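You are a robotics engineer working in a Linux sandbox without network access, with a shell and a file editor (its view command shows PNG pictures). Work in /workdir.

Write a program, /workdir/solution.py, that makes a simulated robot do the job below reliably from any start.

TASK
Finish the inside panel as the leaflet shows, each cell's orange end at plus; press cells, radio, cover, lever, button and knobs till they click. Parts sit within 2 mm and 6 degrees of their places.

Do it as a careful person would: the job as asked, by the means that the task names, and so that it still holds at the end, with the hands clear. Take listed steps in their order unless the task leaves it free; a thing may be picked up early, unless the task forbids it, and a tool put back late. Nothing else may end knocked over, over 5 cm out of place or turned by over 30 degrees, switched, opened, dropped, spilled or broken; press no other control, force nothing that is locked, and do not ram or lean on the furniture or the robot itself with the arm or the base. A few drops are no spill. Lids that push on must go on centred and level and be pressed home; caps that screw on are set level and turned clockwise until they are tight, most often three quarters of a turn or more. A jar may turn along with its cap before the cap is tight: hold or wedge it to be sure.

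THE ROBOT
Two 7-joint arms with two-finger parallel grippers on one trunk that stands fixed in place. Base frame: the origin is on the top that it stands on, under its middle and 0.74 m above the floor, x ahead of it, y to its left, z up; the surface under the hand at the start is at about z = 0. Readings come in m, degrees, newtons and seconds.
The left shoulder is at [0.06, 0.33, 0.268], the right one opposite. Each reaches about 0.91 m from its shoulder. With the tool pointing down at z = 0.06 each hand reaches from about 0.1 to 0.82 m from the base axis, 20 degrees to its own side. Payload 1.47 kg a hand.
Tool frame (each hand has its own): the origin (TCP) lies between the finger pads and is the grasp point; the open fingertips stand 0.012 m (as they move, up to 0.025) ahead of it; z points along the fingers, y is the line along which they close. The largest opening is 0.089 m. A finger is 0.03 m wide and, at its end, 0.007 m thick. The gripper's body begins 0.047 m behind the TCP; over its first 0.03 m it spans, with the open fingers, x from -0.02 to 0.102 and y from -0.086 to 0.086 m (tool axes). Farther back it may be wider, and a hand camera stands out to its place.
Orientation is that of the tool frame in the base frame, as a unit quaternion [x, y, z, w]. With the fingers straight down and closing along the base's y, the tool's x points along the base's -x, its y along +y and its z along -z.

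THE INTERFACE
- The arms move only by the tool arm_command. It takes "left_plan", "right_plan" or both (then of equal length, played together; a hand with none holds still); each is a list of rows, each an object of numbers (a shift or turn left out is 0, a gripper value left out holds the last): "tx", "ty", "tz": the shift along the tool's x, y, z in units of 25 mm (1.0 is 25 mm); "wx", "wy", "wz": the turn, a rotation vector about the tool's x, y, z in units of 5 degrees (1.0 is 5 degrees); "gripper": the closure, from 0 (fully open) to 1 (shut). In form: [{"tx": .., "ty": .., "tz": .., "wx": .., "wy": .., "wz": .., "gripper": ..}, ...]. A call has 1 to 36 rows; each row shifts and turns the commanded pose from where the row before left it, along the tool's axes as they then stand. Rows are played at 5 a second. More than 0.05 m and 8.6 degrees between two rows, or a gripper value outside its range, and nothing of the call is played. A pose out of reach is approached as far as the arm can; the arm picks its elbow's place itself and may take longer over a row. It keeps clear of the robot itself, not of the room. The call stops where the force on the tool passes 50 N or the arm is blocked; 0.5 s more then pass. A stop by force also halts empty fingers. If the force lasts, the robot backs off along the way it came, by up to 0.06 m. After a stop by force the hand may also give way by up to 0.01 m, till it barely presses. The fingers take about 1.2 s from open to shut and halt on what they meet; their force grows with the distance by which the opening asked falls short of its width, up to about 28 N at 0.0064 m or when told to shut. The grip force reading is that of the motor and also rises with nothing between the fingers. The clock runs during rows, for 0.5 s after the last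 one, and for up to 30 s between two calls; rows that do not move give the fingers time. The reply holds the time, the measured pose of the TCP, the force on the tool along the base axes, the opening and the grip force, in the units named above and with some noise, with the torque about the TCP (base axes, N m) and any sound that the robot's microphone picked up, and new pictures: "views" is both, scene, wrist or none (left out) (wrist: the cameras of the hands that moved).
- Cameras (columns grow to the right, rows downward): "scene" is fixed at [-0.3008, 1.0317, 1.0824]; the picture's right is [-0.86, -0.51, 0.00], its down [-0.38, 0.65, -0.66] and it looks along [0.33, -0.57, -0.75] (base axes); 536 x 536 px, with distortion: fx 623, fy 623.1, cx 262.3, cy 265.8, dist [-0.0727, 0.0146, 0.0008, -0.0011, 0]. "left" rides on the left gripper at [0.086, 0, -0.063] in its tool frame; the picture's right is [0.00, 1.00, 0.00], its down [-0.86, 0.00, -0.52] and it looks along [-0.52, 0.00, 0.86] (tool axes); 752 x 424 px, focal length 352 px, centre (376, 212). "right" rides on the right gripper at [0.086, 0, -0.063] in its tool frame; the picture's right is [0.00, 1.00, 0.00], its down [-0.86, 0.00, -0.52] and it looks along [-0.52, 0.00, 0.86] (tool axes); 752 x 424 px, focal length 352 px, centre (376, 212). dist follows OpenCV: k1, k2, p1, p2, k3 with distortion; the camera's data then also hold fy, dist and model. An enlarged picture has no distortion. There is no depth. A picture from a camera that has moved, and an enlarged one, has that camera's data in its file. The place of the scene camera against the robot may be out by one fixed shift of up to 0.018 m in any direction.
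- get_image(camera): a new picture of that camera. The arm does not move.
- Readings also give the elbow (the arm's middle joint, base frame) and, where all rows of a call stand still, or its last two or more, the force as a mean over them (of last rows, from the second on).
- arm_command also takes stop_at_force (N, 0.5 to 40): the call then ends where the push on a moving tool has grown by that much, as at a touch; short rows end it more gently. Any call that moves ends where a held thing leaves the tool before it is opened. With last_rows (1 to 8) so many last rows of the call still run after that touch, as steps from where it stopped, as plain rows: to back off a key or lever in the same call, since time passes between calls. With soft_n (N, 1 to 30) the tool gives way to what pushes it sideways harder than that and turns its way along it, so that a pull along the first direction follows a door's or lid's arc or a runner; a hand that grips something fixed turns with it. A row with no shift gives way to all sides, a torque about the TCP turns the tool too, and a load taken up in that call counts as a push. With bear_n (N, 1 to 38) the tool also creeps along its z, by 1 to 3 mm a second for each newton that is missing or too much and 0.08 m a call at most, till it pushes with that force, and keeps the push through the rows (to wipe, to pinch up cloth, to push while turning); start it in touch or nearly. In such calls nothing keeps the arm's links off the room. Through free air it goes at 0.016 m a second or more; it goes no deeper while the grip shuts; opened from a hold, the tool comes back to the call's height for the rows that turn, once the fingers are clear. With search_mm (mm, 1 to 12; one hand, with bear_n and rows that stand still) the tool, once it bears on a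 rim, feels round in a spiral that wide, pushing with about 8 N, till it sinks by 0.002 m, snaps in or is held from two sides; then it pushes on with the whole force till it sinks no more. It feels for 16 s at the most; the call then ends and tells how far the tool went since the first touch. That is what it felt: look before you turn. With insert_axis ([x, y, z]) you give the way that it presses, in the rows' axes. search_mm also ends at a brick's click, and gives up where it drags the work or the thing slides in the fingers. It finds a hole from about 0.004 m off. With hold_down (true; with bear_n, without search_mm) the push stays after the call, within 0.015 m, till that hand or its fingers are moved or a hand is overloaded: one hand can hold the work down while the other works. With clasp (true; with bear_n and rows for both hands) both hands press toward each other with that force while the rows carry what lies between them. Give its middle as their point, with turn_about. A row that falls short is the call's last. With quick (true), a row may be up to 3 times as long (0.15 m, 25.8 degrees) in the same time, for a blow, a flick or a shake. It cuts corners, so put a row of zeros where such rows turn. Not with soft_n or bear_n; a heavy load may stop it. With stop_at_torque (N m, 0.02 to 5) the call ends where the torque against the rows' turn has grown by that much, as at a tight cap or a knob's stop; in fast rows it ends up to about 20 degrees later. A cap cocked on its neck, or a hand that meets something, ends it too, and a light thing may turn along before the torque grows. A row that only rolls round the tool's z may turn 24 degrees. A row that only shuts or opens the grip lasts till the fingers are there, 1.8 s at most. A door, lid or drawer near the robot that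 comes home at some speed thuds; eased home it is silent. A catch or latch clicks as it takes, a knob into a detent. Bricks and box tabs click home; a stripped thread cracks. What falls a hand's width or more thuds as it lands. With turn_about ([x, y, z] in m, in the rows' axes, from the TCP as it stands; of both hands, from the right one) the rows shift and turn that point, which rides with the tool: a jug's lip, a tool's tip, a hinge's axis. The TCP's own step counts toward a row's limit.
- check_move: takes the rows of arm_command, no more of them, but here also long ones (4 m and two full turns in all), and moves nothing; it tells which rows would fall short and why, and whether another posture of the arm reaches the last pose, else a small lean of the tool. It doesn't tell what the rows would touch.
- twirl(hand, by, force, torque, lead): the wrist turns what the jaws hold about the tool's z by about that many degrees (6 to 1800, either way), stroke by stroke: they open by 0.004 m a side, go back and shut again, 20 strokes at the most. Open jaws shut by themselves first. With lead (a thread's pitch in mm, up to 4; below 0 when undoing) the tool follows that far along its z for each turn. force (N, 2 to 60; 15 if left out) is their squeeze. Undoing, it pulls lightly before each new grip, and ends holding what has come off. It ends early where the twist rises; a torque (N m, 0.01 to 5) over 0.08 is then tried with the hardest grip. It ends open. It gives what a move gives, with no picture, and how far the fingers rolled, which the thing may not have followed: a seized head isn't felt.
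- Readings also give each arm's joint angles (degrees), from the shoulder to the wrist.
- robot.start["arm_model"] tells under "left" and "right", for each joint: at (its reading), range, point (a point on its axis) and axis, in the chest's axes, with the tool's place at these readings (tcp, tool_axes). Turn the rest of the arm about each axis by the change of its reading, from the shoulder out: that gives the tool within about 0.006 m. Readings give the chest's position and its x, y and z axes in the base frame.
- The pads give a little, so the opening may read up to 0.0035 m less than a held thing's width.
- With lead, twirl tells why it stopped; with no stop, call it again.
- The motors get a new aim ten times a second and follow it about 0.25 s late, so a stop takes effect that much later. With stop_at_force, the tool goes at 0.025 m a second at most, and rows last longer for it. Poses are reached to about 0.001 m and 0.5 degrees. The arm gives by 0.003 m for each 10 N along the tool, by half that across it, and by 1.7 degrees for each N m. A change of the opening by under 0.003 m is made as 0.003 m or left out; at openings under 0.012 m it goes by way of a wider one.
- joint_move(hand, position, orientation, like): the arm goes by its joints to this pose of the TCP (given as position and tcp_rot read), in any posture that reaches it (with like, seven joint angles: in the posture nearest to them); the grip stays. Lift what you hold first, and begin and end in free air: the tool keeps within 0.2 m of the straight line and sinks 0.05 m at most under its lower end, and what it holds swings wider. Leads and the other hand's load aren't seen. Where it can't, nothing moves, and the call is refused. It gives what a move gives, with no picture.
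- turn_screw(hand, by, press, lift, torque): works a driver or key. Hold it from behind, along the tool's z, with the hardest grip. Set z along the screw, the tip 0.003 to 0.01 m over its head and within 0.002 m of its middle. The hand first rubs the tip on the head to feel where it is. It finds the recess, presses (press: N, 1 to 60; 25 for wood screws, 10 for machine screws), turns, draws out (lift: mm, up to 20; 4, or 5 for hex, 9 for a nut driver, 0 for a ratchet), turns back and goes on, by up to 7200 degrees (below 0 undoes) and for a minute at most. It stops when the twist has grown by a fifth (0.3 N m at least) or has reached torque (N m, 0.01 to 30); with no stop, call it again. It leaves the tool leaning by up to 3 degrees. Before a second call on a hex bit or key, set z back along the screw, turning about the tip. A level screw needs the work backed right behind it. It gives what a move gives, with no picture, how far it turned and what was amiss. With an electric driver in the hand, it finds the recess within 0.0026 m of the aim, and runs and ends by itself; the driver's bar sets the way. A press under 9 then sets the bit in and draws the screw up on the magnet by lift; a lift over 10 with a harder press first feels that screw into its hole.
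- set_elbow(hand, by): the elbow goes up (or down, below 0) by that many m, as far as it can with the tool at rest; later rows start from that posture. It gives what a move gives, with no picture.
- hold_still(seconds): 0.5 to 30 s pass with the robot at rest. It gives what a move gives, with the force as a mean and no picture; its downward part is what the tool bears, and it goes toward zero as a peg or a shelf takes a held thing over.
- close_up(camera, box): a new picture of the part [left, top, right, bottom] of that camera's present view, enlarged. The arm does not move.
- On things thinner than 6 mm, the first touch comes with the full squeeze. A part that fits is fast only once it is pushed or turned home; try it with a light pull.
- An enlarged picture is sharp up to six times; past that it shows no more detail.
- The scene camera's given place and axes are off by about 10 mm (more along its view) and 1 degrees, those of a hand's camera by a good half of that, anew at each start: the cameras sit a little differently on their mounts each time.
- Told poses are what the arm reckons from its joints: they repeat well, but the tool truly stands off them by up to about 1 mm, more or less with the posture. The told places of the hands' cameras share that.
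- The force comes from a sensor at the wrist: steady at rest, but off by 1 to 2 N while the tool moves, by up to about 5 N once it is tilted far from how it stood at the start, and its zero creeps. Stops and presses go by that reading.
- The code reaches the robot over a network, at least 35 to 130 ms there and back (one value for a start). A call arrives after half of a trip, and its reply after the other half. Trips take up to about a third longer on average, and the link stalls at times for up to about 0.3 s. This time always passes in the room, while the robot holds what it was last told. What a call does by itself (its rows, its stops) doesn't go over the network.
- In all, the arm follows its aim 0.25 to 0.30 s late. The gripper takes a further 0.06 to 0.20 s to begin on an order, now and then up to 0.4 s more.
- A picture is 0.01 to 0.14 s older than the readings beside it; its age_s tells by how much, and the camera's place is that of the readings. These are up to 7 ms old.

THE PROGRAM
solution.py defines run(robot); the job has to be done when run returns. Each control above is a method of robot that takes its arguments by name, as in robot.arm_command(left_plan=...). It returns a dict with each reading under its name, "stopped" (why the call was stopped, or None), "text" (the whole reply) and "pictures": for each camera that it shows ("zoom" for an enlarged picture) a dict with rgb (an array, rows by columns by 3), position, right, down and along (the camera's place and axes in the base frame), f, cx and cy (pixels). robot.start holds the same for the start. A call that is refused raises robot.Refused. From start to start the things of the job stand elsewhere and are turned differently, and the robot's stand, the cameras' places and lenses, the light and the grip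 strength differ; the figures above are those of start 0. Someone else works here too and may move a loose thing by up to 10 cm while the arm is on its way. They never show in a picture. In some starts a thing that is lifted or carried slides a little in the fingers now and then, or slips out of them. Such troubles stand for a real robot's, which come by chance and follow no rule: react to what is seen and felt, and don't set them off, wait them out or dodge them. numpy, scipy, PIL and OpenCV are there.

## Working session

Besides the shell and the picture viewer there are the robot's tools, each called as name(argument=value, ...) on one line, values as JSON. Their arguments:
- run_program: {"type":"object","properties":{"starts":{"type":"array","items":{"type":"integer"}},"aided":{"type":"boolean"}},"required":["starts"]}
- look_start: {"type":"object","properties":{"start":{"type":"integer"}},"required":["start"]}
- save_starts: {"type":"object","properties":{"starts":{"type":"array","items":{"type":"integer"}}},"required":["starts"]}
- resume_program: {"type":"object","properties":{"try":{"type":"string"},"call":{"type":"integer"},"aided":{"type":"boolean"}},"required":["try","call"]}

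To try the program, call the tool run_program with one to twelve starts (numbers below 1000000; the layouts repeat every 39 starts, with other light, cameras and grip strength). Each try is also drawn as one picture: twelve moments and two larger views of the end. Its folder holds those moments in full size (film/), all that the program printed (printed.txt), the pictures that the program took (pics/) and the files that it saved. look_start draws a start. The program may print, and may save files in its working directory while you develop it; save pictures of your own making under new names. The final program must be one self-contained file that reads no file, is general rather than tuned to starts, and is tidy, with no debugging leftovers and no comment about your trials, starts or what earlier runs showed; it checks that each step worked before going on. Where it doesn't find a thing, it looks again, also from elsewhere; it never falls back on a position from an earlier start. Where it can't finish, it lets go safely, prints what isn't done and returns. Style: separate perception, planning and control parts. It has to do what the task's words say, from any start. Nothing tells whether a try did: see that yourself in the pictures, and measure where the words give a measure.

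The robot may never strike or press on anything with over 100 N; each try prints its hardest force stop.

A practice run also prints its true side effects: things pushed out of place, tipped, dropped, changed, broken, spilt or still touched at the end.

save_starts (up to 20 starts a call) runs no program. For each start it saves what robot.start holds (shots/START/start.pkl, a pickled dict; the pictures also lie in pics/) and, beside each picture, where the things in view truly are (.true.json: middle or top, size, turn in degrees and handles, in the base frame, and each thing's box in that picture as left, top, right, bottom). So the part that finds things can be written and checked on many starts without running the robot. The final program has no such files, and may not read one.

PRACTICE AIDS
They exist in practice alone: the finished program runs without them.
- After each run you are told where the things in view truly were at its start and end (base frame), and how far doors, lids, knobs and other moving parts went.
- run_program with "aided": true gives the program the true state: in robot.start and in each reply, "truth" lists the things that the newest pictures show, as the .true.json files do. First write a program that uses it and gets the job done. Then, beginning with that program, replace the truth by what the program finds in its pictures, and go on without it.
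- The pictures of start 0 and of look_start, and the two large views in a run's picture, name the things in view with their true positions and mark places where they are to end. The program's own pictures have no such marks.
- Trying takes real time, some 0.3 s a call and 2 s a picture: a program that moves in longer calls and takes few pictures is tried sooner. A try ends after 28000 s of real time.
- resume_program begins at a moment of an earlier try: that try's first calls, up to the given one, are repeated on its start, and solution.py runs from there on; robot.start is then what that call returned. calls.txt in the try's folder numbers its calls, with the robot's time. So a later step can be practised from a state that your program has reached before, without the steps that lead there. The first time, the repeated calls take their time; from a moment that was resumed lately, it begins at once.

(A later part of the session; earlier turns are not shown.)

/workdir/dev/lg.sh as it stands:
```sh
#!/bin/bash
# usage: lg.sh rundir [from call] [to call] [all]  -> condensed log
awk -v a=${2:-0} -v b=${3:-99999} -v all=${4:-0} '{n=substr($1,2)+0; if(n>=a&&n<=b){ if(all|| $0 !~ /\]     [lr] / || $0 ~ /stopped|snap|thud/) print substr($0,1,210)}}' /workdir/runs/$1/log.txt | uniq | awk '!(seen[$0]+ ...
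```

View /workdir/runs/026_start79/film.png

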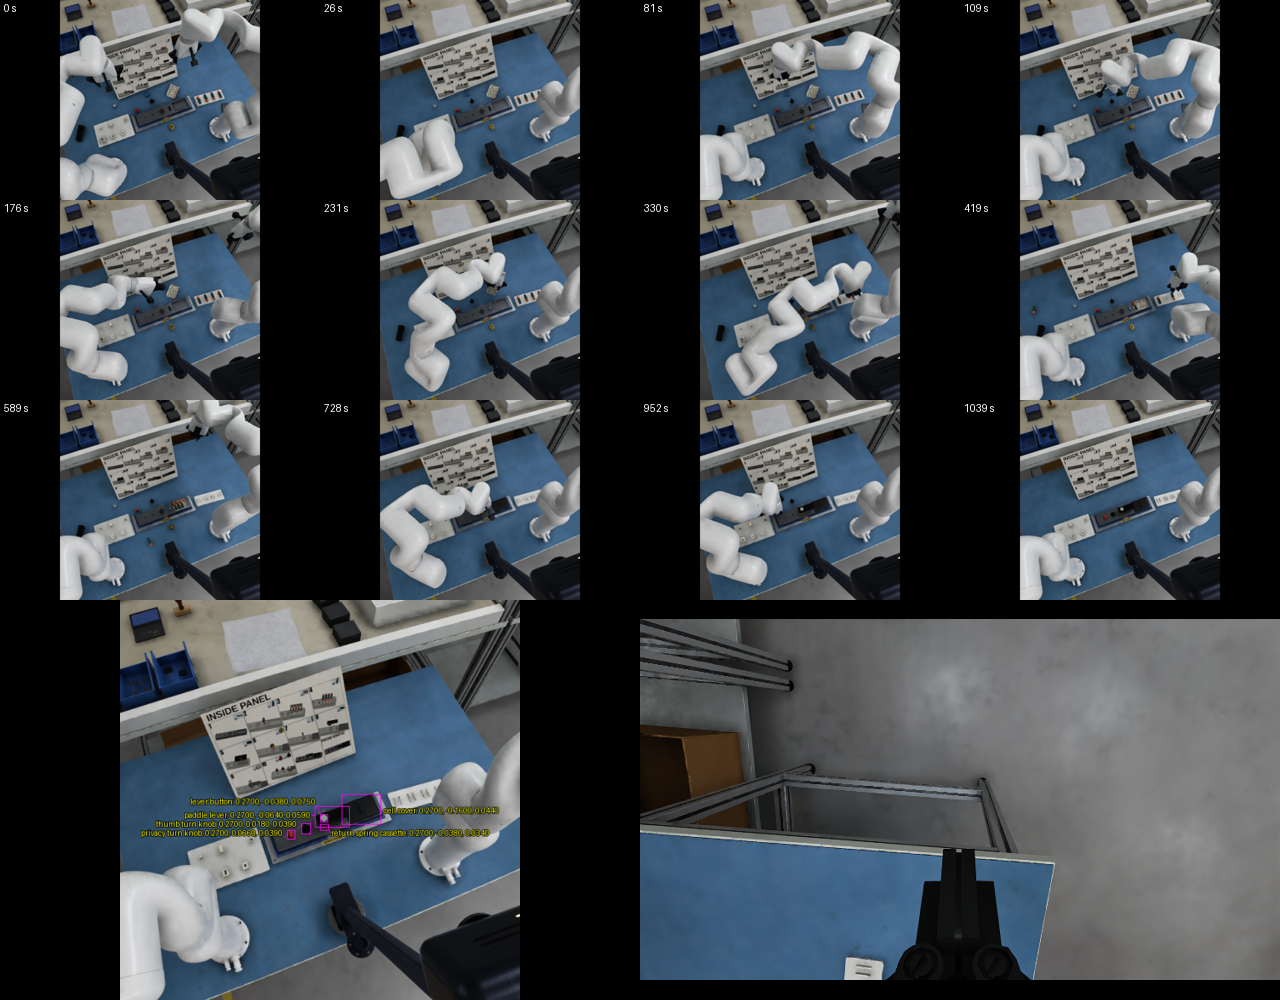

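```bash
cd /workdir; cat /tmp/p0.txt /tmp/p1.txt | sort -n | tail -8;  dev/lg.sh 026_start79 38 | cut -c1-190 | head -230
```

```text
31 | radi R c18 t0 w28 [ 360 -207] | carr R c21 t0 w58 [ 335 -430] | cell R c23 t20 w14 [ 128 -437] | cell R c21 t15 w14 [ 117 -484] | cell R c18 t10 w14 [ 106 -531]
32 | butt L c18 t0 w21 [331 574]
33 | cell R c20 t5 w14 [ 209 -455] | cell R c20 t5 w14 [ 186 -497]
34 | cell R c16 t20 w14 [ 188 -323] | priv L c19 t0 w8 [287 418]
35 | butt L c27 t15 w21 [191 303]
36 | cell L c19 t30 w14 [ 166 -280] | cell R c18 t30 w14 [ 167 -328]
37 | carr L c17 t15 w58 [  32 -206]
38
[38 62.0]   recognise 5s [420.   5.] [28. 30.] ['radio', 'thumb knob'] -> ('radio', 0.92, False, array([421.7,   3.9,   4.9]), 90, 0.0)
[38 62.0]   plan_look 1s right cost -10.2 tilt 5 w 88.8 open 89 short 0.0 grip [453.8   5.  179.4 179.8  -0.    7.9]
[40 75.1]   recognise 2s [420.   5.] [28. 30.] ['radio'] -> ('radio', 0.94, False, array([422.3,   3.6,   4.8]), 90, 1.0)
[40 75.1]   plan_take 3s right cost 13.9 tilt 0 w 28.0 open 42 short 0.0 grip [ -0.  -20.8  -3.  -69.3  69.3  69.3]
[43 85.6]   confirm radio [-1.  -0.4 -0.1 -0.   0.1  0.1] 0.9 [421.2   3.3   4.5]
[48 93.3]   in hand radio [-0.5  0.4  0.1  0.   0.2  0.2] sup 0.79 0.9
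[48 93.3] ADVANCE radio
[48 93.3]   plan_put 0s None
[48 93.3]   plan_exchange 6s ('right cost 0.0 tilt 29 w 28.1 open 36 short 0.0 grip [ -0.2 -21.2  -3.5 -68.8  69.   69.3]', 'left cost 0.0 tilt 63 w 10.0 open 18 short 0.0 grip [ -0.    0.  
[50 105.6]   !! joint_move the radio slipped out of the fingers
[50 105.6] PRINT Trying again: the radio slipped out of the fingers.
[50 105.6] ADVANCE radio
[51 105.6]   look round True [([405.0, -49.0], [26.0, 28.0]), ([414.0, -23.0], [27.0, 36.0])]
[53 105.6]   look round True [([405.0, -49.0], [26.0, 28.0]), ([414.0, -23.0], [27.0, 36.0])]
[54 105.6]   plan_look 1s right cost 3.7 tilt 5 w 88.8 open 89 short 0.0 grip [439.  -48.9 179.4 179.8  -0.    7.9]
[57 112.3]   search 7s [405.2 -48.9   0. ] [25.7 28.4] radio -> (0.97, array([416.5, -25.7,   5. ]), 90, [0.0, 0.0])
[57 112.3]   plan_look 1s right cost 3.7 tilt 5 w 88.8 open 89 short 0.0 grip [448.1 -22.6 179.4 179.8  -0.    7.9]
[59 121.7]   search 9s [414.3 -22.6   0. ] [26.6 35.5] radio -> (0.92, array([416.8, -25.2,   4.9]), 90, [0.0, 0.5])
[59 121.7]   plan_take 4s right cost 13.9 tilt 0 w 28.0 open 42 short 0.0 grip [ -0.  -20.8  -3.  -69.3 -69.3 -69.3]
[62 140.8]   confirm radio [-0.9 -0.7 -0.2 -0.  -0.3  0.1] 0.97 [415.8 -25.9   4.7]
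[67 148.6]   in hand radio [-0.1 -0.7  0.4 -0.   1.5 -0.2] sup 0.88 0.89
[67 148.6] ADVANCE radio
[67 148.6]   plan_put 0s None
[67 148.6]   plan_exchange 5s ('right cost 0.0 tilt 27 w 28.1 open 36 short 0.0 grip [  0.1 -22.   -3.4 -70.2 -70.5 -68.1]', 'left cost 0.0 tilt 63 w 10.0 open 18 short 0.0 grip [ -0.    0. 
[72 164.0]   in hand radio [ 0.5 -0.9 -0.6  0.5 -1.2  0.3] sup 0.89 0.94
[78 173.3]   in hand radio [-0.5  0.6  0.2 -0.1  0.6 -0.7] sup 0.94 0.94
[78 173.3] ADVANCE radio
[78 173.3]   plan_put 0s left cost 0.1 tilt 0 w 10.0 open 14 short 0 grip [ -0.2  -0.   40.9   0.7 179.7  -0.5]
[85 188.1]   in hand radio [ 0.  -0.1 -0.   0.3  0.1  0.5] sup 0.88 0.92
[85 188.1]   socket housing moved [ 1.5 -1.5  0.  -0.  -0.  -0.1] sup [0.62, 0.68] base [-0. -0.  0.  0.  0. -0.] at [270.3 -89.6  20. ]
[88 194.1]     l rows14 stop_at_force=6 p [270.3 -89.4  65.8] gap 10.0 F [-0.3 -0.8 -0.1] stopped in row 11   
[89 196.3]     l rows8 stop_at_force=18 p [270.5 -90.2  60.9] gap 10.0 F [-2.   2.7 11.1]  snap 
[89 196.3]   lowered to -0.02
[91 199.5] ADVANCE carrier
[91 199.5]   plan_look 1s left cost 3.8 tilt 5 w 88.8 open 89 short 0.0 grip [ 347.8 -158.3  179.4   -0.  -175.    -0. ]
[94 203.7]   recognise 12s [ 381.6 -158.3] [ 70.  101.8] ['cover', 'carrier'] -> ('carrier', 0.93, False, array([ 383. , -159.4,   10.3]), 0, 1.6)
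[94 203.7]   plan_take 1s left cost 8.5 tilt 0 w 58.0 open 72 short 0.0 grip [  -0.    -0.    34.2 -127.3 -127.3   -0. ]
[97 222.3]   confirm carrier [-0.4  0.6 -0.1 -0.1  0.  -0. ] 0.92 [ 382.5 -158.8   10.3]
[102 230.8]   in hand carrier [ 0.2 -0.1  0.2 -0.1  0.  -0.2] sup 0.72 0.78
[102 230.8] ADVANCE carrier
[102 230.8]   plan_put 0s left cost 1.5 tilt 0 w 58.0 open 62 short 2 grip [ -0.   -0.7  35.4 127.1 127.4   0.3]
[107 237.8]   in hand carrier [ 0.   0.  -0.   0.1  0.1 -0. ] sup 0.75 0.8
[107 237.8]   socket housing moved [-0.6 -0.1  0.   0.   0.   0. ] sup [0.47, 0.63] base [0. 0. 0. 0. 0. 0.] at [ 269.6 -159.7   20. ]
[110 244.3]   lowered to 2.55
[112 246.9]   plan_press 0s left cost 0.0 tilt 0 w 0.0 open 0 short 0.0 grip [   0.    -0.    24.3 -180.     0.     0. ]
[116 255.4]     l rows10 stop_at_force=8 p [ 270.1 -160.    52.6] gap 0.0 F [-0.4  0.7  1. ] stopped in row 10   
[117 256.8]   pressed; clicks 0
[117 256.8] ADVANCE cell
[117 256.8]   plan_look 1s left cost 4.0 tilt 5 w 88.8 open 89 short 0.0 grip [ 288.3 -318.2  179.4 -172.5  -46.2   -7.5]
[121 263.5]   recognise 2s [ 259.  -335.1] [16.7 50.5] ['cell'] -> ('cell', 1.04, False, array([ 259.6, -336.2,   12.2]), 0, 2.0)
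[121 263.5]   plan_look 0s right cost 5.2 tilt 10 w 88.8 open 89 short 0.0 grip [ 316.9 -470.5  165.1 -170.8   45.8   14.9]
[127 276.9]   recognise 5s [ 252. -433.] [18. 48.] ['cell', 'cassette'] -> ('cell', 1.0, False, array([ 253. , -432.7,   12.1]), 0, 2.0)
[127 276.9]   plan_look 1s right cost 5.2 tilt 10 w 88.8 open 89 short 0.0 grip [ 319.9 -420.5  165.1 -170.8   45.8   14.9]
[129 284.4]   recognise 4s [ 255. -383.] [18. 50.] ['cell', 'cassette'] -> ('cell', 0.99, False, array([ 256.9, -384.6,   12.1]), 0, 2.0)
[129 284.4]   plan_look 1s right cost 5.3 tilt 10 w 88.8 open 89 short 0.0 grip [ 328.9 -326.5  165.1 -170.8   45.8   14.9]
[131 290.8]   recognise 6s [ 264. -289.] [18. 48.] ['cell', 'cassette'] -> ('cell', 1.02, False, array([ 264.4, -288.8,   12.2]), 0, 2.0)
[131 290.8]   plan_take 2s left cost 11.3 tilt 0 w 14.3 open 28 short 0.0 grip [ -0.    0.   23.8   0.  180.    0. ]
[137 317.7]   confirm cell [-0.3 -0.4 -0.2 -0.  -0.   0.1] 1.03 [ 259.3 -336.6   12.1]
[145 330.3]   in hand cell [ 0.7  0.3  0.1 -0.1 -0.   0.3] sup 0.77 0.91
[145 330.3] ADVANCE cell
[145 330.3]   plan_put 0s left cost 0.0 tilt 0 w 14.0 open 18 short 7 grip [  0.5   0.2  23.5  -0.3 180.   -0.1]
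[151 347.5]   !! joint_move the cell slipped out of the fingers
[151 347.5] PRINT Trying again: the cell slipped out of the fingers.
[151 347.5] ADVANCE cell
[151 347.5]   plan_look 1s left cost 3.7 tilt 5 w 88.8 open 89 short 0.0 grip [505.7 512.  179.4 179.8  -0.    7.9]
[154 352.2]   look round False [([486.0, 472.0], [22.0, 55.0])]
[155 352.2]   look round True [([486.0, 472.0], [22.0, 55.0])]
[156 352.2]   plan_look 1s left cost 3.8 tilt 5 w 88.8 open 89 short 0.0 grip [ 485.6  438.4  179.4  124.7 -124.7    5.4]
[158 356.1]   search 7s [485.6 472.2   0. ] [22.  55.3] cell -> (0.89, array([486.6, 469.6,   7.1]), 0, [2.0, 2.0])
[158 356.1]   plan_look 1s right cost 5.1 tilt 5 w 88.8 open 89 short 0.0 grip [ 185.4 -518.4  269.3  153.6  -88.7    6.7]
[161 369.3]   recognise 4s [ 146.6 -451.1] [ 70.9 104.7] ['cover'] -> ('cover', 0.87, False, array([ 144.7, -450.5,    8.8]), 0, None)
[161 369.3]   plan_take 2s right cost 12.1 tilt 10 w 14.3 open 28 short 0.0 grip [  11.5    0.    24.3 -179.3   -0.    15.7]
[164 378.2]   confirm cell [-0.1  0.7 -0.1 -0.  -0.2  0. ] 0.97 [ 252.9 -432.1   12. ]
[172 389.6]   in hand cell [-0.5 -0.4  0.2  0.  -0.2 -0.1] sup 0.73 0.77
[172 389.6] ADVANCE cell
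[172 389.6]   plan_put 0s right cost 2.5 tilt 10 w 14.0 open 18 short 9 grip [ 12.    0.   24.1 179.2  -0.1 -15.6]
[177 394.8]   in hand cell [ 0.3 -0.  -0.2 -0.   0.1  0.1] sup 0.73 0.77
[177 394.8]   socket housing moved [ 1.6  0.  -0.   0.   0.  -0.1] sup [0.62, 0.76] base [-0.3 -0.6 -0.2  0.2 -0.  -0.1] at [ 271.  -128.    29.9]
[180 400.8]   lowered to 9.17
[182 404.2]   plan_press 0s right cost 0.7 tilt 0 w 0.0 open 0 short 0.0 grip [   0.    -0.    24.3 -180.     0.     0. ]
[186 411.8]     r rows15 stop_at_force=14 p [ 272.  -127.4   60.8] gap 0.0 F [0.9 1.4 1.7] stopped in row 15  snap 
[187 413.2]   pressed; clicks 1
[187 413.2] ADVANCE cell
[187 413.2]   plan_take 2s right cost 15.6 tilt 5 w 14.3 open 28 short 0.0 grip [ -9.6   0.   24.7   0.  175.    0. ]
[190 418.8]   confirm cell [-0.3  0.9 -0.2 -0.  -0.1  0.1] 0.96 [ 256.6 -383.6   11.8]
[194 426.2]     r rows5 stop_at_force=3.5 p [ 267.  -384.5   35.9] gap 18.0 F [0.3 0.8 0.6] stopped in row 5 (  
[198 430.4]   in hand cell [-0.3 -0.1  0.1  0.1 -0.   0.1] sup 0.79 0.88
[198 430.4] ADVANCE cell
[198 430.4]   plan_put 0s right cost 3.3 tilt 5 w 14.0 open 18 short 9 grip [-10.8   0.1  24.1  -0.1 175.   -0.3]
[203 436.7]   in hand cell [ 0.  -0.1  0.7  0.   2.8  0.1] sup 0.77 0.84
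[203 436.7]   socket housing moved [-1.1 -0.3 -0.  -0.  -0.  -0. ] sup [0.63, 0.71] base [ 0.6 -0.4 -0.2  0.1  0.1  0.3] at [ 270.7 -149.7   29.9]
[206 442.8]   lowered to 8.73
[208 445.4]   plan_press 0s right cost 1.0 tilt 0 w 0.0 open 0 short 0.0 grip [ -0.    0.   24.3   0.  180.    0. ]
[212 452.5]     r rows15 stop_at_force=14 p [ 270.8 -148.8   60.9] gap 0.0 F [0.5 0.  3.3] stopped in row 15  snap 
[213 453.9]   pressed; clicks 1
[213 453.9] ADVANCE cell
[213 453.9]   plan_take 2s left cost 9.8 tilt 0 w 14.3 open 28 short 0.0 grip [ -0.    0.   23.8 180.    0.    0. ]
[219 476.3]   confirm cell [-0.6  1.6  0.1  0.   0.2  0.2] 1.0 [ 263.9 -287.3   12.3]
[227 488.6]   in hand cell [-0.3 -0.2  0.2 -0.  -0.2  0.4] sup 0.78 0.86
[227 488.6] ADVANCE cell
[227 488.6]   plan_put 0s left cost 0.1 tilt 0 w 14.0 open 18 short 7 grip [  -0.4   -0.2   23.3 -179.7   -0.4   -0.6]
[233 496.7]   in hand cell [-0.   0.   0.  -0.1  0.  -0.1] sup 0.77 0.84
[233 496.7]   socket housing moved [ 0.6  0.2 -0.  -0.   0.   0.2] sup [0.5, 0.68] base [ 0.1 -0.1  0.   0.1  0.1 -0. ] at [ 270.7 -170.6   30.1]
[236 503.2]   lowered to 6.52
[238 506.0]   plan_press 0s left cost 0.0 tilt 0 w 0.0 open 0 short 0.0 grip [   0.    -0.    24.3 -180.     0.     0. ]
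[242 513.5]     l rows15 stop_at_force=14 p [ 271.  -172.    61.3] gap 0.0 F [0.3 0.3 0.6] stopped in row 15  snap 
[243 514.9]   pressed; clicks 1
[243 514.9] ADVANCE cell
[243 514.9]   plan_take 1s left cost 6.0 tilt 0 w 14.3 open 28 short 0.0 grip [ -0.    0.   21.3   0.  180.    0. ]
[247 528.2]   confirm cell [-0.8 -0.2  0.1  0.1  0.3  0.4] 0.96 [485.8 469.4   7.1]
[255 539.9]   in hand cell [ 0.2 -0.5  0.1 -0.1  0.3  0.1] sup 0.77 0.91
[255 539.9] ADVANCE cell
[255 539.9]   plan_put 0s left cost 2.0 tilt 0 w 14.0 open 18 short 11 grip [  0.4   0.   20.8  -0.3 179.7   0.1]
[255 539.9] PRINT Trying again: no free way for the left arm.
[255 539.9] ADVANCE cell
[255 539.9]   plan_put 0s left cost 5.6 tilt 15 w 14.0 open 18 short 13 grip [  0.4   0.   20.8  -0.3 179.7   0.1]
[255 539.9] PRINT Trying again: no free way for the left arm.
[255 539.9]   plan_put 0s None
[255 539.9]   plan_exchange 0s None
[255 539.9]   plan_set_down 1s left cost 5.1 tilt 7 w 14.0 open 22 short 0 grip [  0.4   0.   20.8  -0.3 179.7   0.1]
[260 568.1] ADVANCE cell
[260 568.1]   plan_look 1s left cost 3.9 tilt 5 w 88.8 open 89 short 0.0 grip [147.   61.8 179.4 153.6 -88.7   6.7]
[264 573.9]   recognise 2s [130.1  91.1] [25. 50.] ['cell'] -> ('cell', 0.96, False, array([130.3,  91. ,   7.2]), 0, 2.0)
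[264 573.9]   plan_take 2s right cost 7.6 tilt 1 w 14.3 open 28 short 0.0 grip [ -0.    0.   21.3   0.  180.    0. ]
[270 592.2]   confirm cell [ 0.9 -0.7 -0.3 -0.  -0.3 -0. ] 0.87 [131.1  90.2   7. ]
[278 604.3]   in hand cell [-0.2 -0.4  0.3  0.   0.2 -0.1] sup 0.75 0.89
[278 604.3] ADVANCE cell
[278 604.3]   plan_put 0s right cost 3.7 tilt 0 w 14.0 open 18 short 11 grip [  0.6   0.1  20.4  -0.1 179.6  -0.2]
[282 611.4]   in hand cell [ 0.2 -0.1 -0.2  0.1  0.3 -0.1] sup 0.75 0.86
[282 611.4]   socket housing moved [-0.5 -0.2  0.   0.  -0.  -0.1] sup [0.67, 0.72] base [ 0.7 -0.3 -0.1 -0.1  0.1 -0.1] at [ 270.8 -192.5   30. ]
[285 616.6]   lowered to 11.54
[287 619.4]   plan_press 0s right cost 1.6 tilt 0 w 0.0 open 0 short 0.0 grip [ -0.    0.   24.3   0.  180.    0. ]
[291 626.4]     r rows15 stop_at_force=14 p [ 271.  -191.    60.9] gap 0.0 F [0.3 0.8 1.6] stopped in row 15  snap 
[292 627.9]   pressed; clicks 1
[292 627.9] ADVANCE cover
[292 627.9]   plan_take 1s right cost 14.8 tilt 30 w 12.0 open 26 short 0.0 grip [-14.1   0.   37.5   0.  150.    0. ]
[295 633.6]   confirm cover [-1.   1.2 -0.  -0.2 -0.3  0.1] 0.95 [ 143.7 -449.3    8.7]
[300 642.0]   in hand cover [ 0.3  0.2  0.  -0.1  0.1 -0.1] sup 0.77 0.86
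[300 642.0] ADVANCE cover
[300 642.0]   plan_put 0s right cost 5.1 tilt 30 w 11.6 open 16 short 0 grip [-14.1   0.   38.7   0.  150.1  -0. ]
[305 647.9]   in hand cover [ 0.   0.  -0.   0.1 -0.1  0.1] sup 0.74 0.86
[305 647.9]   socket housing moved [-1.  -0.2 -0.   0.   0.  -0. ] sup [0.65, 0.81] base [ 0. -0.  0.  0.  0. -0.] at [ 271.2 -159.8   35. ]
[308 653.9]     r rows9 stop_at_force=6 p [ 284.9 -159.7   75. ] gap 11.6 F [-0.6  0.2  1. ] stopped in row 8 (  
[309 655.7]     r rows6 stop_at_force=18 p [ 285.2 -159.6   75. ] gap 11.6 F [-2.1  0.   3.7] stopped in row 6 (  
[309 655.7]   lowered to 1.4
[311 658.7]   plan_press 0s right cost 1.1 tilt 0 w 0.0 open 0 short 0.0 grip [   0.    -0.    24.3 -180.     0.     0. ]
[315 664.7]     r rows9 stop_at_force=14 p [ 272.2 -159.8   78.7] gap 0.0 F [-0.2  0.5  1.2] stopped in row 8 (  
[316 666.8]     r rows8 stop_at_force=28 p [ 271.7 -159.6   77.5] gap 0.0 F [-1.  -0.1  3.1] stopped in row 7 ( snap 
[317 668.2]   pressed; clicks 1
[317 668.2] ADVANCE cassette
[317 668.2]   plan_look 1s right cost 3.7 tilt 5 w 88.8 open 89 short 0.0 grip [ 196.4  -43.3  179.4 -172.5  -46.2   -7.5]
[320 672.7]   recognise 6s [167.1 -60.2] [38.4 39.2] ['cassette'] -> ('cassette', 0.85, False, array([167.5, -60.5,   8.9]), 0, None)
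[320 672.7]   plan_take 3s left cost 9.0 tilt 0 w 22.0 open 36 short 0.0 grip [ -0.   -0.   35.7 -23.5 178.5   0. ]
[326 696.5]   confirm cassette [-0.7 -0.3  0.1  0.1  0.  -0.2] 0.93 [166.8 -60.8   9. ]
[331 704.4]   in hand cassette [ 0.1 -0.3 -0.  -0.1 -1.  -0.1] sup 0.76 0.7
[331 704.4] ADVANCE cassette
[331 704.4]   plan_put 0s left cost 0.2 tilt 1 w 21.6 open 26 short 0 grip [  -0.1    0.1   36.3   23.4 -177.4    0.8]
[336 711.3]   in hand cassette [ 0.1 -0.   2.5  0.2 -0.1  0.1] sup 0.78 0.71
[337 713.5] PRINT Trying again: the cassette has moved in the fingers.
[337 713.5] ADVANCE cassette
[337 713.5]   plan_put 0s left cost 0.2 tilt 1 w 21.6 open 26 short 0 grip [   0.     0.2   38.8   23.5 -177.3    0.5]
[342 720.7]   in hand cassette [-0.2  0.   0.2 -0.   0.1  0.1] sup 0.78 0.71
[342 720.7]   socket housing moved [-1.4  0.6  0.   0.   0.   0.1] sup [0.66, 0.65] base [0. 0. 0. 0. 0. 0.] at [270.3 -37.2  25. ]
[345 727.5]     l rows11 stop_at_force=6 p [270.5 -37.   64.3] gap 21.6 F [-0.3  0.4  0.3] stopped in row 11   
[345 727.5]   lowered to 0.27
[347 730.3] ADVANCE spindle
[347 730.3]   plan_take 1s right cost 10.9 tilt 15 w 8.0 open 22 short 0.0 grip [  -0.    -7.3   47.2 -119.3 -119.3  -15.7]
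[354 752.9]   confirm spindle [ 2.5 -0.8  0.1  0.2  0.  -0.1] 0.92 [238.3 341.3  25.1]
[359 761.5]   in hand spindle [-0.1  0.   0.3  0.  -0.4 -0.6] sup 0.84 0.93
[359 761.5] ADVANCE spindle
[359 761.5]   plan_put 0s right cost 4.4 tilt 15 w 8.0 open 12 short 4 grip [   0.1   -6.3   47.6 -119.6 -118.5  -16. ]
[359 761.5]   !! joint_move the robot refused joint_move: it found no way there; nothing moved
[360 764.1]   !! joint_move the robot refused joint_move: it found no way there; nothing moved
[361 765.2]   !! joint_move the robot refused joint_move: it found no way there; nothing moved
[370 783.9]   in hand spindle [ 0.5 -0.   1.3 -0.2  0.1 -0. ] sup 0.77 0.78
[370 783.9]   socket housing moved [-0.9  0.2  0.  -0.  -0.  -0.2] sup [0.58, 0.64] base [ 0.3 -0.4  0.  -0.   0.  -0.2] at [270.5 -37.8  20. ]
[374 792.7]   lowered to 3.03
[376 795.3]   plan_press 0s right cost 0.0 tilt 0 w 0.0 open 0 short 0.0 grip [ -0.    0.   24.3   0.  180.    0. ]
[380 801.5]     r rows10 stop_at_force=8 p [271.5 -37.1  84.3] gap 0.0 F [0.  0.3 0.8] stopped in row 10   
[381 803.3]   pressed; clicks 0
[381 803.3] ADVANCE lever
[381 803.3]   plan_look 1s left cost 3.7 tilt 5 w 88.8 open 89 short 0.0 grip [ 351.5  476.3  179.4 -172.5  -46.2   -7.5]
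[386 814.5]   recognise 5s [322.2 459.4] [58.1 95.7] ['lever'] -> ('lever', 0.91, False, array([323.5, 454.9,   9.9]), 20, None)
[386 814.5]   plan_take 1s left cost 7.3 tilt 20 w 35.0 open 49 short 0.0 grip [  -0.    -0.    45.3 -127.3  127.3    0. ]
[389 825.7]   confirm lever [ 0.5 -0.2  0.  -0.   0.  -0.1] 1.04 [324.  454.6  10. ]
[394 833.8]   in hand lever [ 0.   0.2  0.  -0.   0.1 -0.1] sup 0.7 0.9
[394 833.8] ADVANCE lever
[394 833.8]   plan_put 0s left cost 0.1 tilt 0 w 34.8 open 39 short 0 grip [  -0.    -0.6   44.8  127.1 -127.     0.4]
[399 840.3]   in hand lever [-0.   0.   0.  -0.2 -0.1 -0. ] sup 0.64 0.9
[399 840.3]   socket housing moved [0.6 1.6 0.  0.  0.  0.2] sup [0.57, 0.61] base [ 0.  0.  0. -0.  0.  0.] at [270.7 -36.5  43. ]
[402 848.2]     l rows16 stop_at_force=6 p [270.3 -38.4  89.4] gap 34.8 F [ 0.  -0.7  0.8] stopped in row 16   
[403 850.0]   lowered to 1.34
[405 853.6]   plan_press 0s left cost 0.0 tilt 0 w 0.0 open 0 short 0.0 grip [   0.    -0.    24.3 -180.     0.     0. ]
[409 861.2]     l rows8 stop_at_force=14 p [270.8 -37.4  99.7] gap 0.0 F [0.  0.2 0.2] stopped in row 8 (  
[410 863.4]     l rows8 stop_at_force=28 p [271.  -37.7  99.7] gap 0.0 F [-0.2  0.7  1.2] stopped in row 8 (  
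[411 866.3]     l rows11 stop_at_force=40 p [270.7 -37.5  98.4] gap 0.0 F [-0.7  1.4  1.5] stopped in row 11  snap 
[412 867.9]   pressed; clicks 1
[412 867.9] ADVANCE button
[412 867.9]   plan_look 1s left cost 3.7 tilt 5 w 88.8 open 89 short 0.0 grip [452.8 221.  179.4 179.8  -0.    7.9]
[415 873.1]   recognise 8s [419. 221.] [22. 22.] ['button', 'thumb knob', 'privacy knob'] -> ('button', 0.95, False, array([418.3, 220. ,   7.4]), 0, None)
[415 873.1]   plan_take 4s left cost 8.6 tilt 0 w 20.6 open 35 short 0.0 grip [ -0.   -0.   32.5 -68.9 166.3   0. ]
[418 891.6]   confirm button [ 0.6 -0.4  0.1  0.1 -0.2  0.1] 1.02 [418.9 219.6   7.5]
[423 899.2]   in hand button [ 0.1 -0.1  0.2  0.4  0.1 -0.1] sup 0.87 0.82
[423 899.2] ADVANCE button
[423 899.2]   plan_put 0s left cost 0.1 tilt 1 w 20.4 open 24 short 0 grip [   0.8    0.5   33.    69.4 -166.1   -0.9]
[428 904.5]   in hand button [ 0.1 -0.  -0.1  0.   0.  -0.1] sup 0.9 0.89
[428 904.5]   socket housing moved [-0.5 -0.4  0.   0.   0.  -0.1] sup [0.65, 0.64] base [ 0.2 -0.3  0.1 -0.1 -0.1 -0.2] at [270.4 -37.2  67.1]
[431 911.2]     l rows9 stop_at_force=6 p [271.6 -37.1 101.4] gap 20.4 F [-0.1  0.6  0.5] stopped in row 9 (  
[432 913.2]     l rows6 stop_at_force=18 p [271.5 -37.1 101.4] gap 20.4 F [-0.3  1.   1.1] stopped in row 6 (  
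[432 913.2]   lowered to 1.38
[434 915.8]   plan_press 0s left cost 0.0 tilt 0 w 0.0 open 0 short 0.0 grip [ -0.    0.   24.3   0.  180.    0. ]
[438 922.2]     l rows9 stop_at_force=14 p [271.1 -37.6 107.1] gap 0.0 F [-2.9  1.5  5.6] stopped in row 8 (  
[439 924.4]     l rows8 stop_at_force=28 p [271.3 -38.2 106.5] gap 0.0 F [ 0.1  0.  -0.1] stopped in row 8 ( snap 
[440 926.0]   pressed; clicks 1
[440 926.0] ADVANCE privacy knob
[440 926.0]   plan_look 1s left cost 3.8 tilt 5 w 88.8 open 89 short 0.0 grip [ 309.7   83.1  179.4   45.3 -169.2    2. ]
[443 930.1]   recognise 8s [339. 100.] [32. 34.] ['privacy knob', 'thumb knob'] -> ('privacy knob', 0.81, False, array([339.9,  98.7,  13.1]), 0, None)
[443 930.1]   plan_take 2s left cost 4.6 tilt 0 w 8.2 open 22 short 0.0 grip [ -0.    0.   38.6 180.    0.    0. ]
[446 947.4]   confirm privacy knob [-0.3  0.1  0.2 -0.4 -0.1  0.2] 0.91 [339.5  98.8  13.3]
[451 955.2]   in hand privacy knob [ 0.7  0.1 -0.3  0.2 -1.2 -0. ] sup 0.73 0.81
[451 955.2] ADVANCE privacy knob
[451 955.2]   plan_put 0s left cost 0.2 tilt 1 w 7.6 open 12 short 0 grip [ -1.    0.2  38.  179.7   0.5   2. ]
[456 964.3]   in hand privacy knob [-0.  -0.   0.   0.1 -0.1  0.1] sup 0.71 0.84
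[456 964.3]   socket housing moved [ 0.5 -0.5 -0.   0.   0.  -0. ] sup [0.56, 0.59] base [ 0. -0.  0.  0.  0.  0.] at [270.1  67.1  26. ]
[459 969.2]     l rows10 stop_at_force=6 p [271.2  66.3  72.1] gap 7.6 F [-1.1  0.6 -0.6] stopped in row 5 (  
[461 988.8]     l rows7 stop_at_force=18 p [269.8  66.4  65. ] gap 7.6 F [-0.6  1.2 -1.7] stopped in row 7 ( snap 
[461 988.8]   lowered to 0.95
[463 991.5] ADVANCE thumb knob
[463 991.5]   plan_take 3s left cost 4.6 tilt 0 w 8.2 open 22 short 0.0 grip [ -0.    0.   39.6 180.    0.    0. ]
[467 997.8]   confirm thumb knob [-1.  -0.  -0.   0.2 -0.1  0.4] 0.89 [362.5  -8.4  13. ]
```

```bash
cd /workdir; for r in 78 80 83; do echo == $r; grep -nE "PRINT|!!|passed|force on the tool|search|SURVEY|None|thud" runs/026_start$r/log.txt | grep -v "plan_put 0s None" | grep -vE "recognise.*\), [0-9]+, None\)" | cut -c1-230; done
```

```text
== 78
24:[35 46.6] SURVEY 18s [('EASEL', [553.0, 148.0]), ('FIXTURE', [220.0, 199.0]), ('HOUSING', [220.0, 199.0]), ('PARTS_BOARD', [114.0, 515.0]), ('CELL_BOARD', [108.0, -76.0])] [([27.0, 249.0], [26.0, 26.0]), ([97.0, -1.0], [17.0, 5
38:[47 89.9]   !! arm_command the radio slipped out of the fingers
39:[47 89.9] PRINT Trying again: the radio slipped out of the fingers.
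47:[53 97.3]   search 14s [373.4 336.4   0. ] [25.1 28. ] radio -> (0.94, array([360.2, 335.5,   4.8]), 90, [1.0, 0.0])
50:[55 118.0]   search 7s [373.4 336.4   0. ] [25.1 28. ] radio -> (0.95, array([361.3, 333. ,   4.9]), 90, [0.0, 0.0])
82:[89 224.5] SURVEY 8s [('EASEL', [553.0, 148.0]), ('FIXTURE', [220.0, 199.0]), ('HOUSING', [220.0, 199.0]), ('PARTS_BOARD', [116.0, 514.0]), ('CELL_BOARD', [108.0, -74.0])] [([-107.0, 147.0], [6.0, 206.0]), ([-106.0, -80.0], [4.
455:[386 847.2] PRINT Trying again: the left hand did not arrive.
463:[392 854.9]   search 10s [ 24.8 245.9   0. ] [25. 25.] button -> (0.86, array([ 27.1, 247.5,   7.2]), 0, None)
464:[392 854.9]   plan_take 25s None
475:[410 904.4] SURVEY 8s [('EASEL', [553.0, 148.0]), ('FIXTURE', [221.0, 199.0]), ('HOUSING', [221.0, 199.0]), ('PARTS_BOARD', [114.0, 515.0]), ('CELL_BOARD', [106.0, -74.0])] [([28.0, 251.0], [28.0, 30.0]), ([65.0, 406.0], [8.0,
493:[424 978.2] PRINT Trying again: the left hand did not arrive.
501:[430 985.4]   search 9s [ 25. 246.   0.] [25. 25.] button -> (0.83, array([ 26.3, 246.8,   7.2]), 0, None)
502:[430 985.4]   plan_take 29s None
512:[447 1034.0] SURVEY 10s [('EASEL', [553.0, 148.0]), ('FIXTURE', [221.0, 199.0]), ('HOUSING', [221.0, 199.0]), ('PARTS_BOARD', [114.0, 515.0]), ('CELL_BOARD', [108.0, -75.0])] [([27.0, 250.0], [24.0, 26.0]), ([300.0, 252.0], [3
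530:[461 1109.5] PRINT Trying again: the left hand did not arrive.
538:[467 1116.6]   search 11s [ 24.7 246.1   0. ] [25. 25.] button -> (0.86, array([ 27.2, 247.4,   7.2]), 0, None)
539:[467 1116.6]   plan_take 26s None
549:[484 1166.2] SURVEY 8s [('EASEL', [553.0, 148.0]), ('FIXTURE', [221.0, 199.0]), ('HOUSING', [221.0, 199.0]), ('PARTS_BOARD', [116.0, 514.0]), ('CELL_BOARD', [107.0, -73.0])] [([-107.0, 148.0], [6.0, 200.0]), ([-106.0, -61.0], 
567:[498 1243.4] PRINT Trying again: the left hand did not arrive.
575:[504 1250.8]   search 10s [ 24.7 246.2   0. ] [25. 25.] button -> (0.9, array([ 27. , 247.4,   7.2]), 0, None)
576:[504 1250.8]   plan_take 29s None
586:[521 1299.9] SURVEY 9s [('EASEL', [553.0, 148.0]), ('FIXTURE', [221.0, 199.0]), ('HOUSING', [221.0, 199.0]), ('PARTS_BOARD', [115.0, 516.0]), ('CELL_BOARD', [107.0, -74.0])] [([28.0, 248.0], [27.0, 28.0]), ([63.0, 406.0], [8.0
604:[535 1377.7] PRINT Trying again: the left hand did not arrive.
612:[541 1385.0]   search 11s [ 25.1 246.4   0. ] [25. 25.] button -> (0.89, array([ 27.3, 247.5,   7.2]), 0, None)
613:[541 1385.0]   plan_take 33s None
614:[541 1385.0] PRINT Stopped, as no way was found to take the button. Not fitted: button, privacy knob, thumb knob.
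617:[543 1420.3] PRINT end clock 1420.3 cpu 738 wall 2330
== 80
24:[35 49.2] SURVEY 16s [('EASEL', [599.0, 272.0]), ('FIXTURE', [271.0, 251.0]), ('HOUSING', [271.0, 251.0]), ('PARTS_BOARD', [188.0, 566.0]), ('CELL_BOARD', [275.0, -90.0])] [([55.0, 29.0], [10.0, 18.0]), ([141.0, -19.0], [70.0, 
35:[41 80.7]   search 7s [436.  76.   0.] [28.3 31.1] radio -> (0.77, array([437.5,  74.7,   5. ]), 90, [0.0, 0.6])
73:[73 160.1]     r rows4 bear_n=6 search_mm=3.5 p [271.7 209.7  65.7] gap 10.0 F [0.9 0.3 1.1] stopped in row 4 (right hand): it sank and bears again, or is held from two sides; the com  manded pose is now the measured one
265:[222 447.9]   recognise 10s [55. 29.] [10. 18.] ['button', 'spindle', 'thumb knob'] -> None
268:[224 461.2]   recognise 18s [55. 29.] [10. 18.] ['button', 'spindle', 'thumb knob', 'privacy knob', 'cassette', 'lever'] -> None
316:[262 562.4] PRINT Trying again: the fingers missed the cassette.
325:[269 570.3]   search 17s [425. 452.   0.] [38. 40.] cassette -> (0.79, array([426.1, 450.9,   9. ]), 1, None)
436:[357 777.0]     l rows4 bear_n=6 search_mm=3.5 p [269.6 262.6 100.7] gap 20.8 F [-1.1 -1.7  0.4] stopped in row 4 (left hand): it sank and bears again, or is held from two sides; the comm  anded pose is now the measured one
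473:[387 841.8]     l rows4 bear_n=6 search_mm=3.5 p [275.6 365.7  67.9] gap 7.5 F [-1.7 -0.7  1.2] stopped in row 4 (left hand): it sank and bears again, or is held from two sides; the comm  anded pose is now the measured one
492:[400 875.4]   !! joint_move the robot refused joint_move: it found no way there; nothing moved
494:[401 876.8]   !! joint_move the robot refused joint_move: it found no way there; nothing moved
496:[402 877.9]   !! joint_move the robot refused joint_move: it found no way there; nothing moved
498:[403 879.7]   !! joint_move the robot refused joint_move: it found no way there; nothing moved
500:[404 880.8]   !! joint_move the robot refused joint_move: it found no way there; nothing moved
501:[404 880.8] PRINT Trying again: the robot refused joint_move: it found no way there; nothing moved.
513:[411 891.3]   !! joint_move the robot refused joint_move: it found no way there; nothing moved
514:[411 891.3]   !! joint_move the robot refused joint_move: it found no way there; nothing moved
516:[412 893.9]   !! joint_move the robot refused joint_move: it found no way there; nothing moved
517:[412 893.9]   !! joint_move the robot refused joint_move: it found no way there; nothing moved
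519:[413 895.1]   !! joint_move the robot refused joint_move: it found no way there; nothing moved
520:[413 895.1] PRINT Trying again: the robot refused joint_move: it found no way there; nothing moved.
523:[413 895.1]   plan_exchange 0s None
525:[413 895.1]   !! joint_move the robot refused joint_move: it found no way there; nothing moved
526:[413 895.1]   !! joint_move the robot refused joint_move: it found no way there; nothing moved
527:[413 895.1]   !! joint_move the robot refused joint_move: it found no way there; nothing moved
528:[413 895.1]   !! joint_move the robot refused joint_move: it found no way there; nothing moved
529:[413 895.1]   !! joint_move the robot refused joint_move: it found no way there; nothing moved
530:[413 895.1] PRINT Trying again: the robot refused joint_move: it found no way there; nothing moved.
533:[413 895.1]   plan_exchange 0s None
565:[439 961.8]     r rows4 bear_n=6 search_mm=3.5 p [271.7 316.7  67.2] gap 8.0 F [ 0.2 -0.5  0.7] stopped in row 4 (right hand): it sank and bears again, or is held from two sides; the com  manded pose is now the measured one
577:[447 976.5] PRINT All parts are fitted.
582:[451 986.0] PRINT end clock 986.0 cpu 261 wall 1581
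== 83
24:[35 44.0] SURVEY 16s [('EASEL', [601.0, 158.0]), ('FIXTURE', [271.0, 151.0]), ('HOUSING', [271.0, 151.0]), ('PARTS_BOARD', [301.0, 496.0]), ('CELL_BOARD', [171.0, -154.0])] [([53.0, 36.0], [14.0, 38.0]), ([158.0, -226.0], [18.0
67:[69 132.5]     l rows4 bear_n=6 search_mm=3.5 p [271.3 111.1  66.1] gap 9.9 F [ 0.6 -0.4  1.2] stopped in row 4 (left hand): it sank and bears again, or is held from two sides; the comm  anded pose is now the measured one
348:[287 567.6]   search 14s [352.1 319.6   0. ] [ 53.9 103.4] lever -> (0.86, array([355.2, 320.1,  11.4]), 25, None)
371:[307 645.7]     r rows4 bear_n=6 search_mm=3.5 p [270.4 163.4 105.8] gap 34.8 F [0.2 0.3 6.3]   
373:[308 647.7] PRINT Trying again: the lever did not find its socket.
413:[337 729.2]   !! joint_move the robot refused joint_move: it found no way there; nothing moved
415:[338 731.8]   !! joint_move the robot refused joint_move: it found no way there; nothing moved
425:[348 746.5]     l rows4 bear_n=6 search_mm=3.5 p [271.  162.1 100.9] gap 20.5 F [ 0.7 -0.6  1.3] stopped in row 4 (left hand): it sank and bears again, or is held from two sides; the comm  anded pose is now the measured one
447:[363 783.0] PRINT Trying again: no free way for the right arm.
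469:[381 831.9]     r rows4 bear_n=6 search_mm=3.5 p [269.6 266.2  65.9] gap 7.7 F [-0.5  0.1  1.8] stopped in row 4 (right hand): it sank and bears again, or is held from two sides; the com  manded pose is now the measured one
514:[415 893.6] PRINT All parts are fitted.
517:[417 900.7] PRINT end clock 900.7 cpu 277 wall 1500
```

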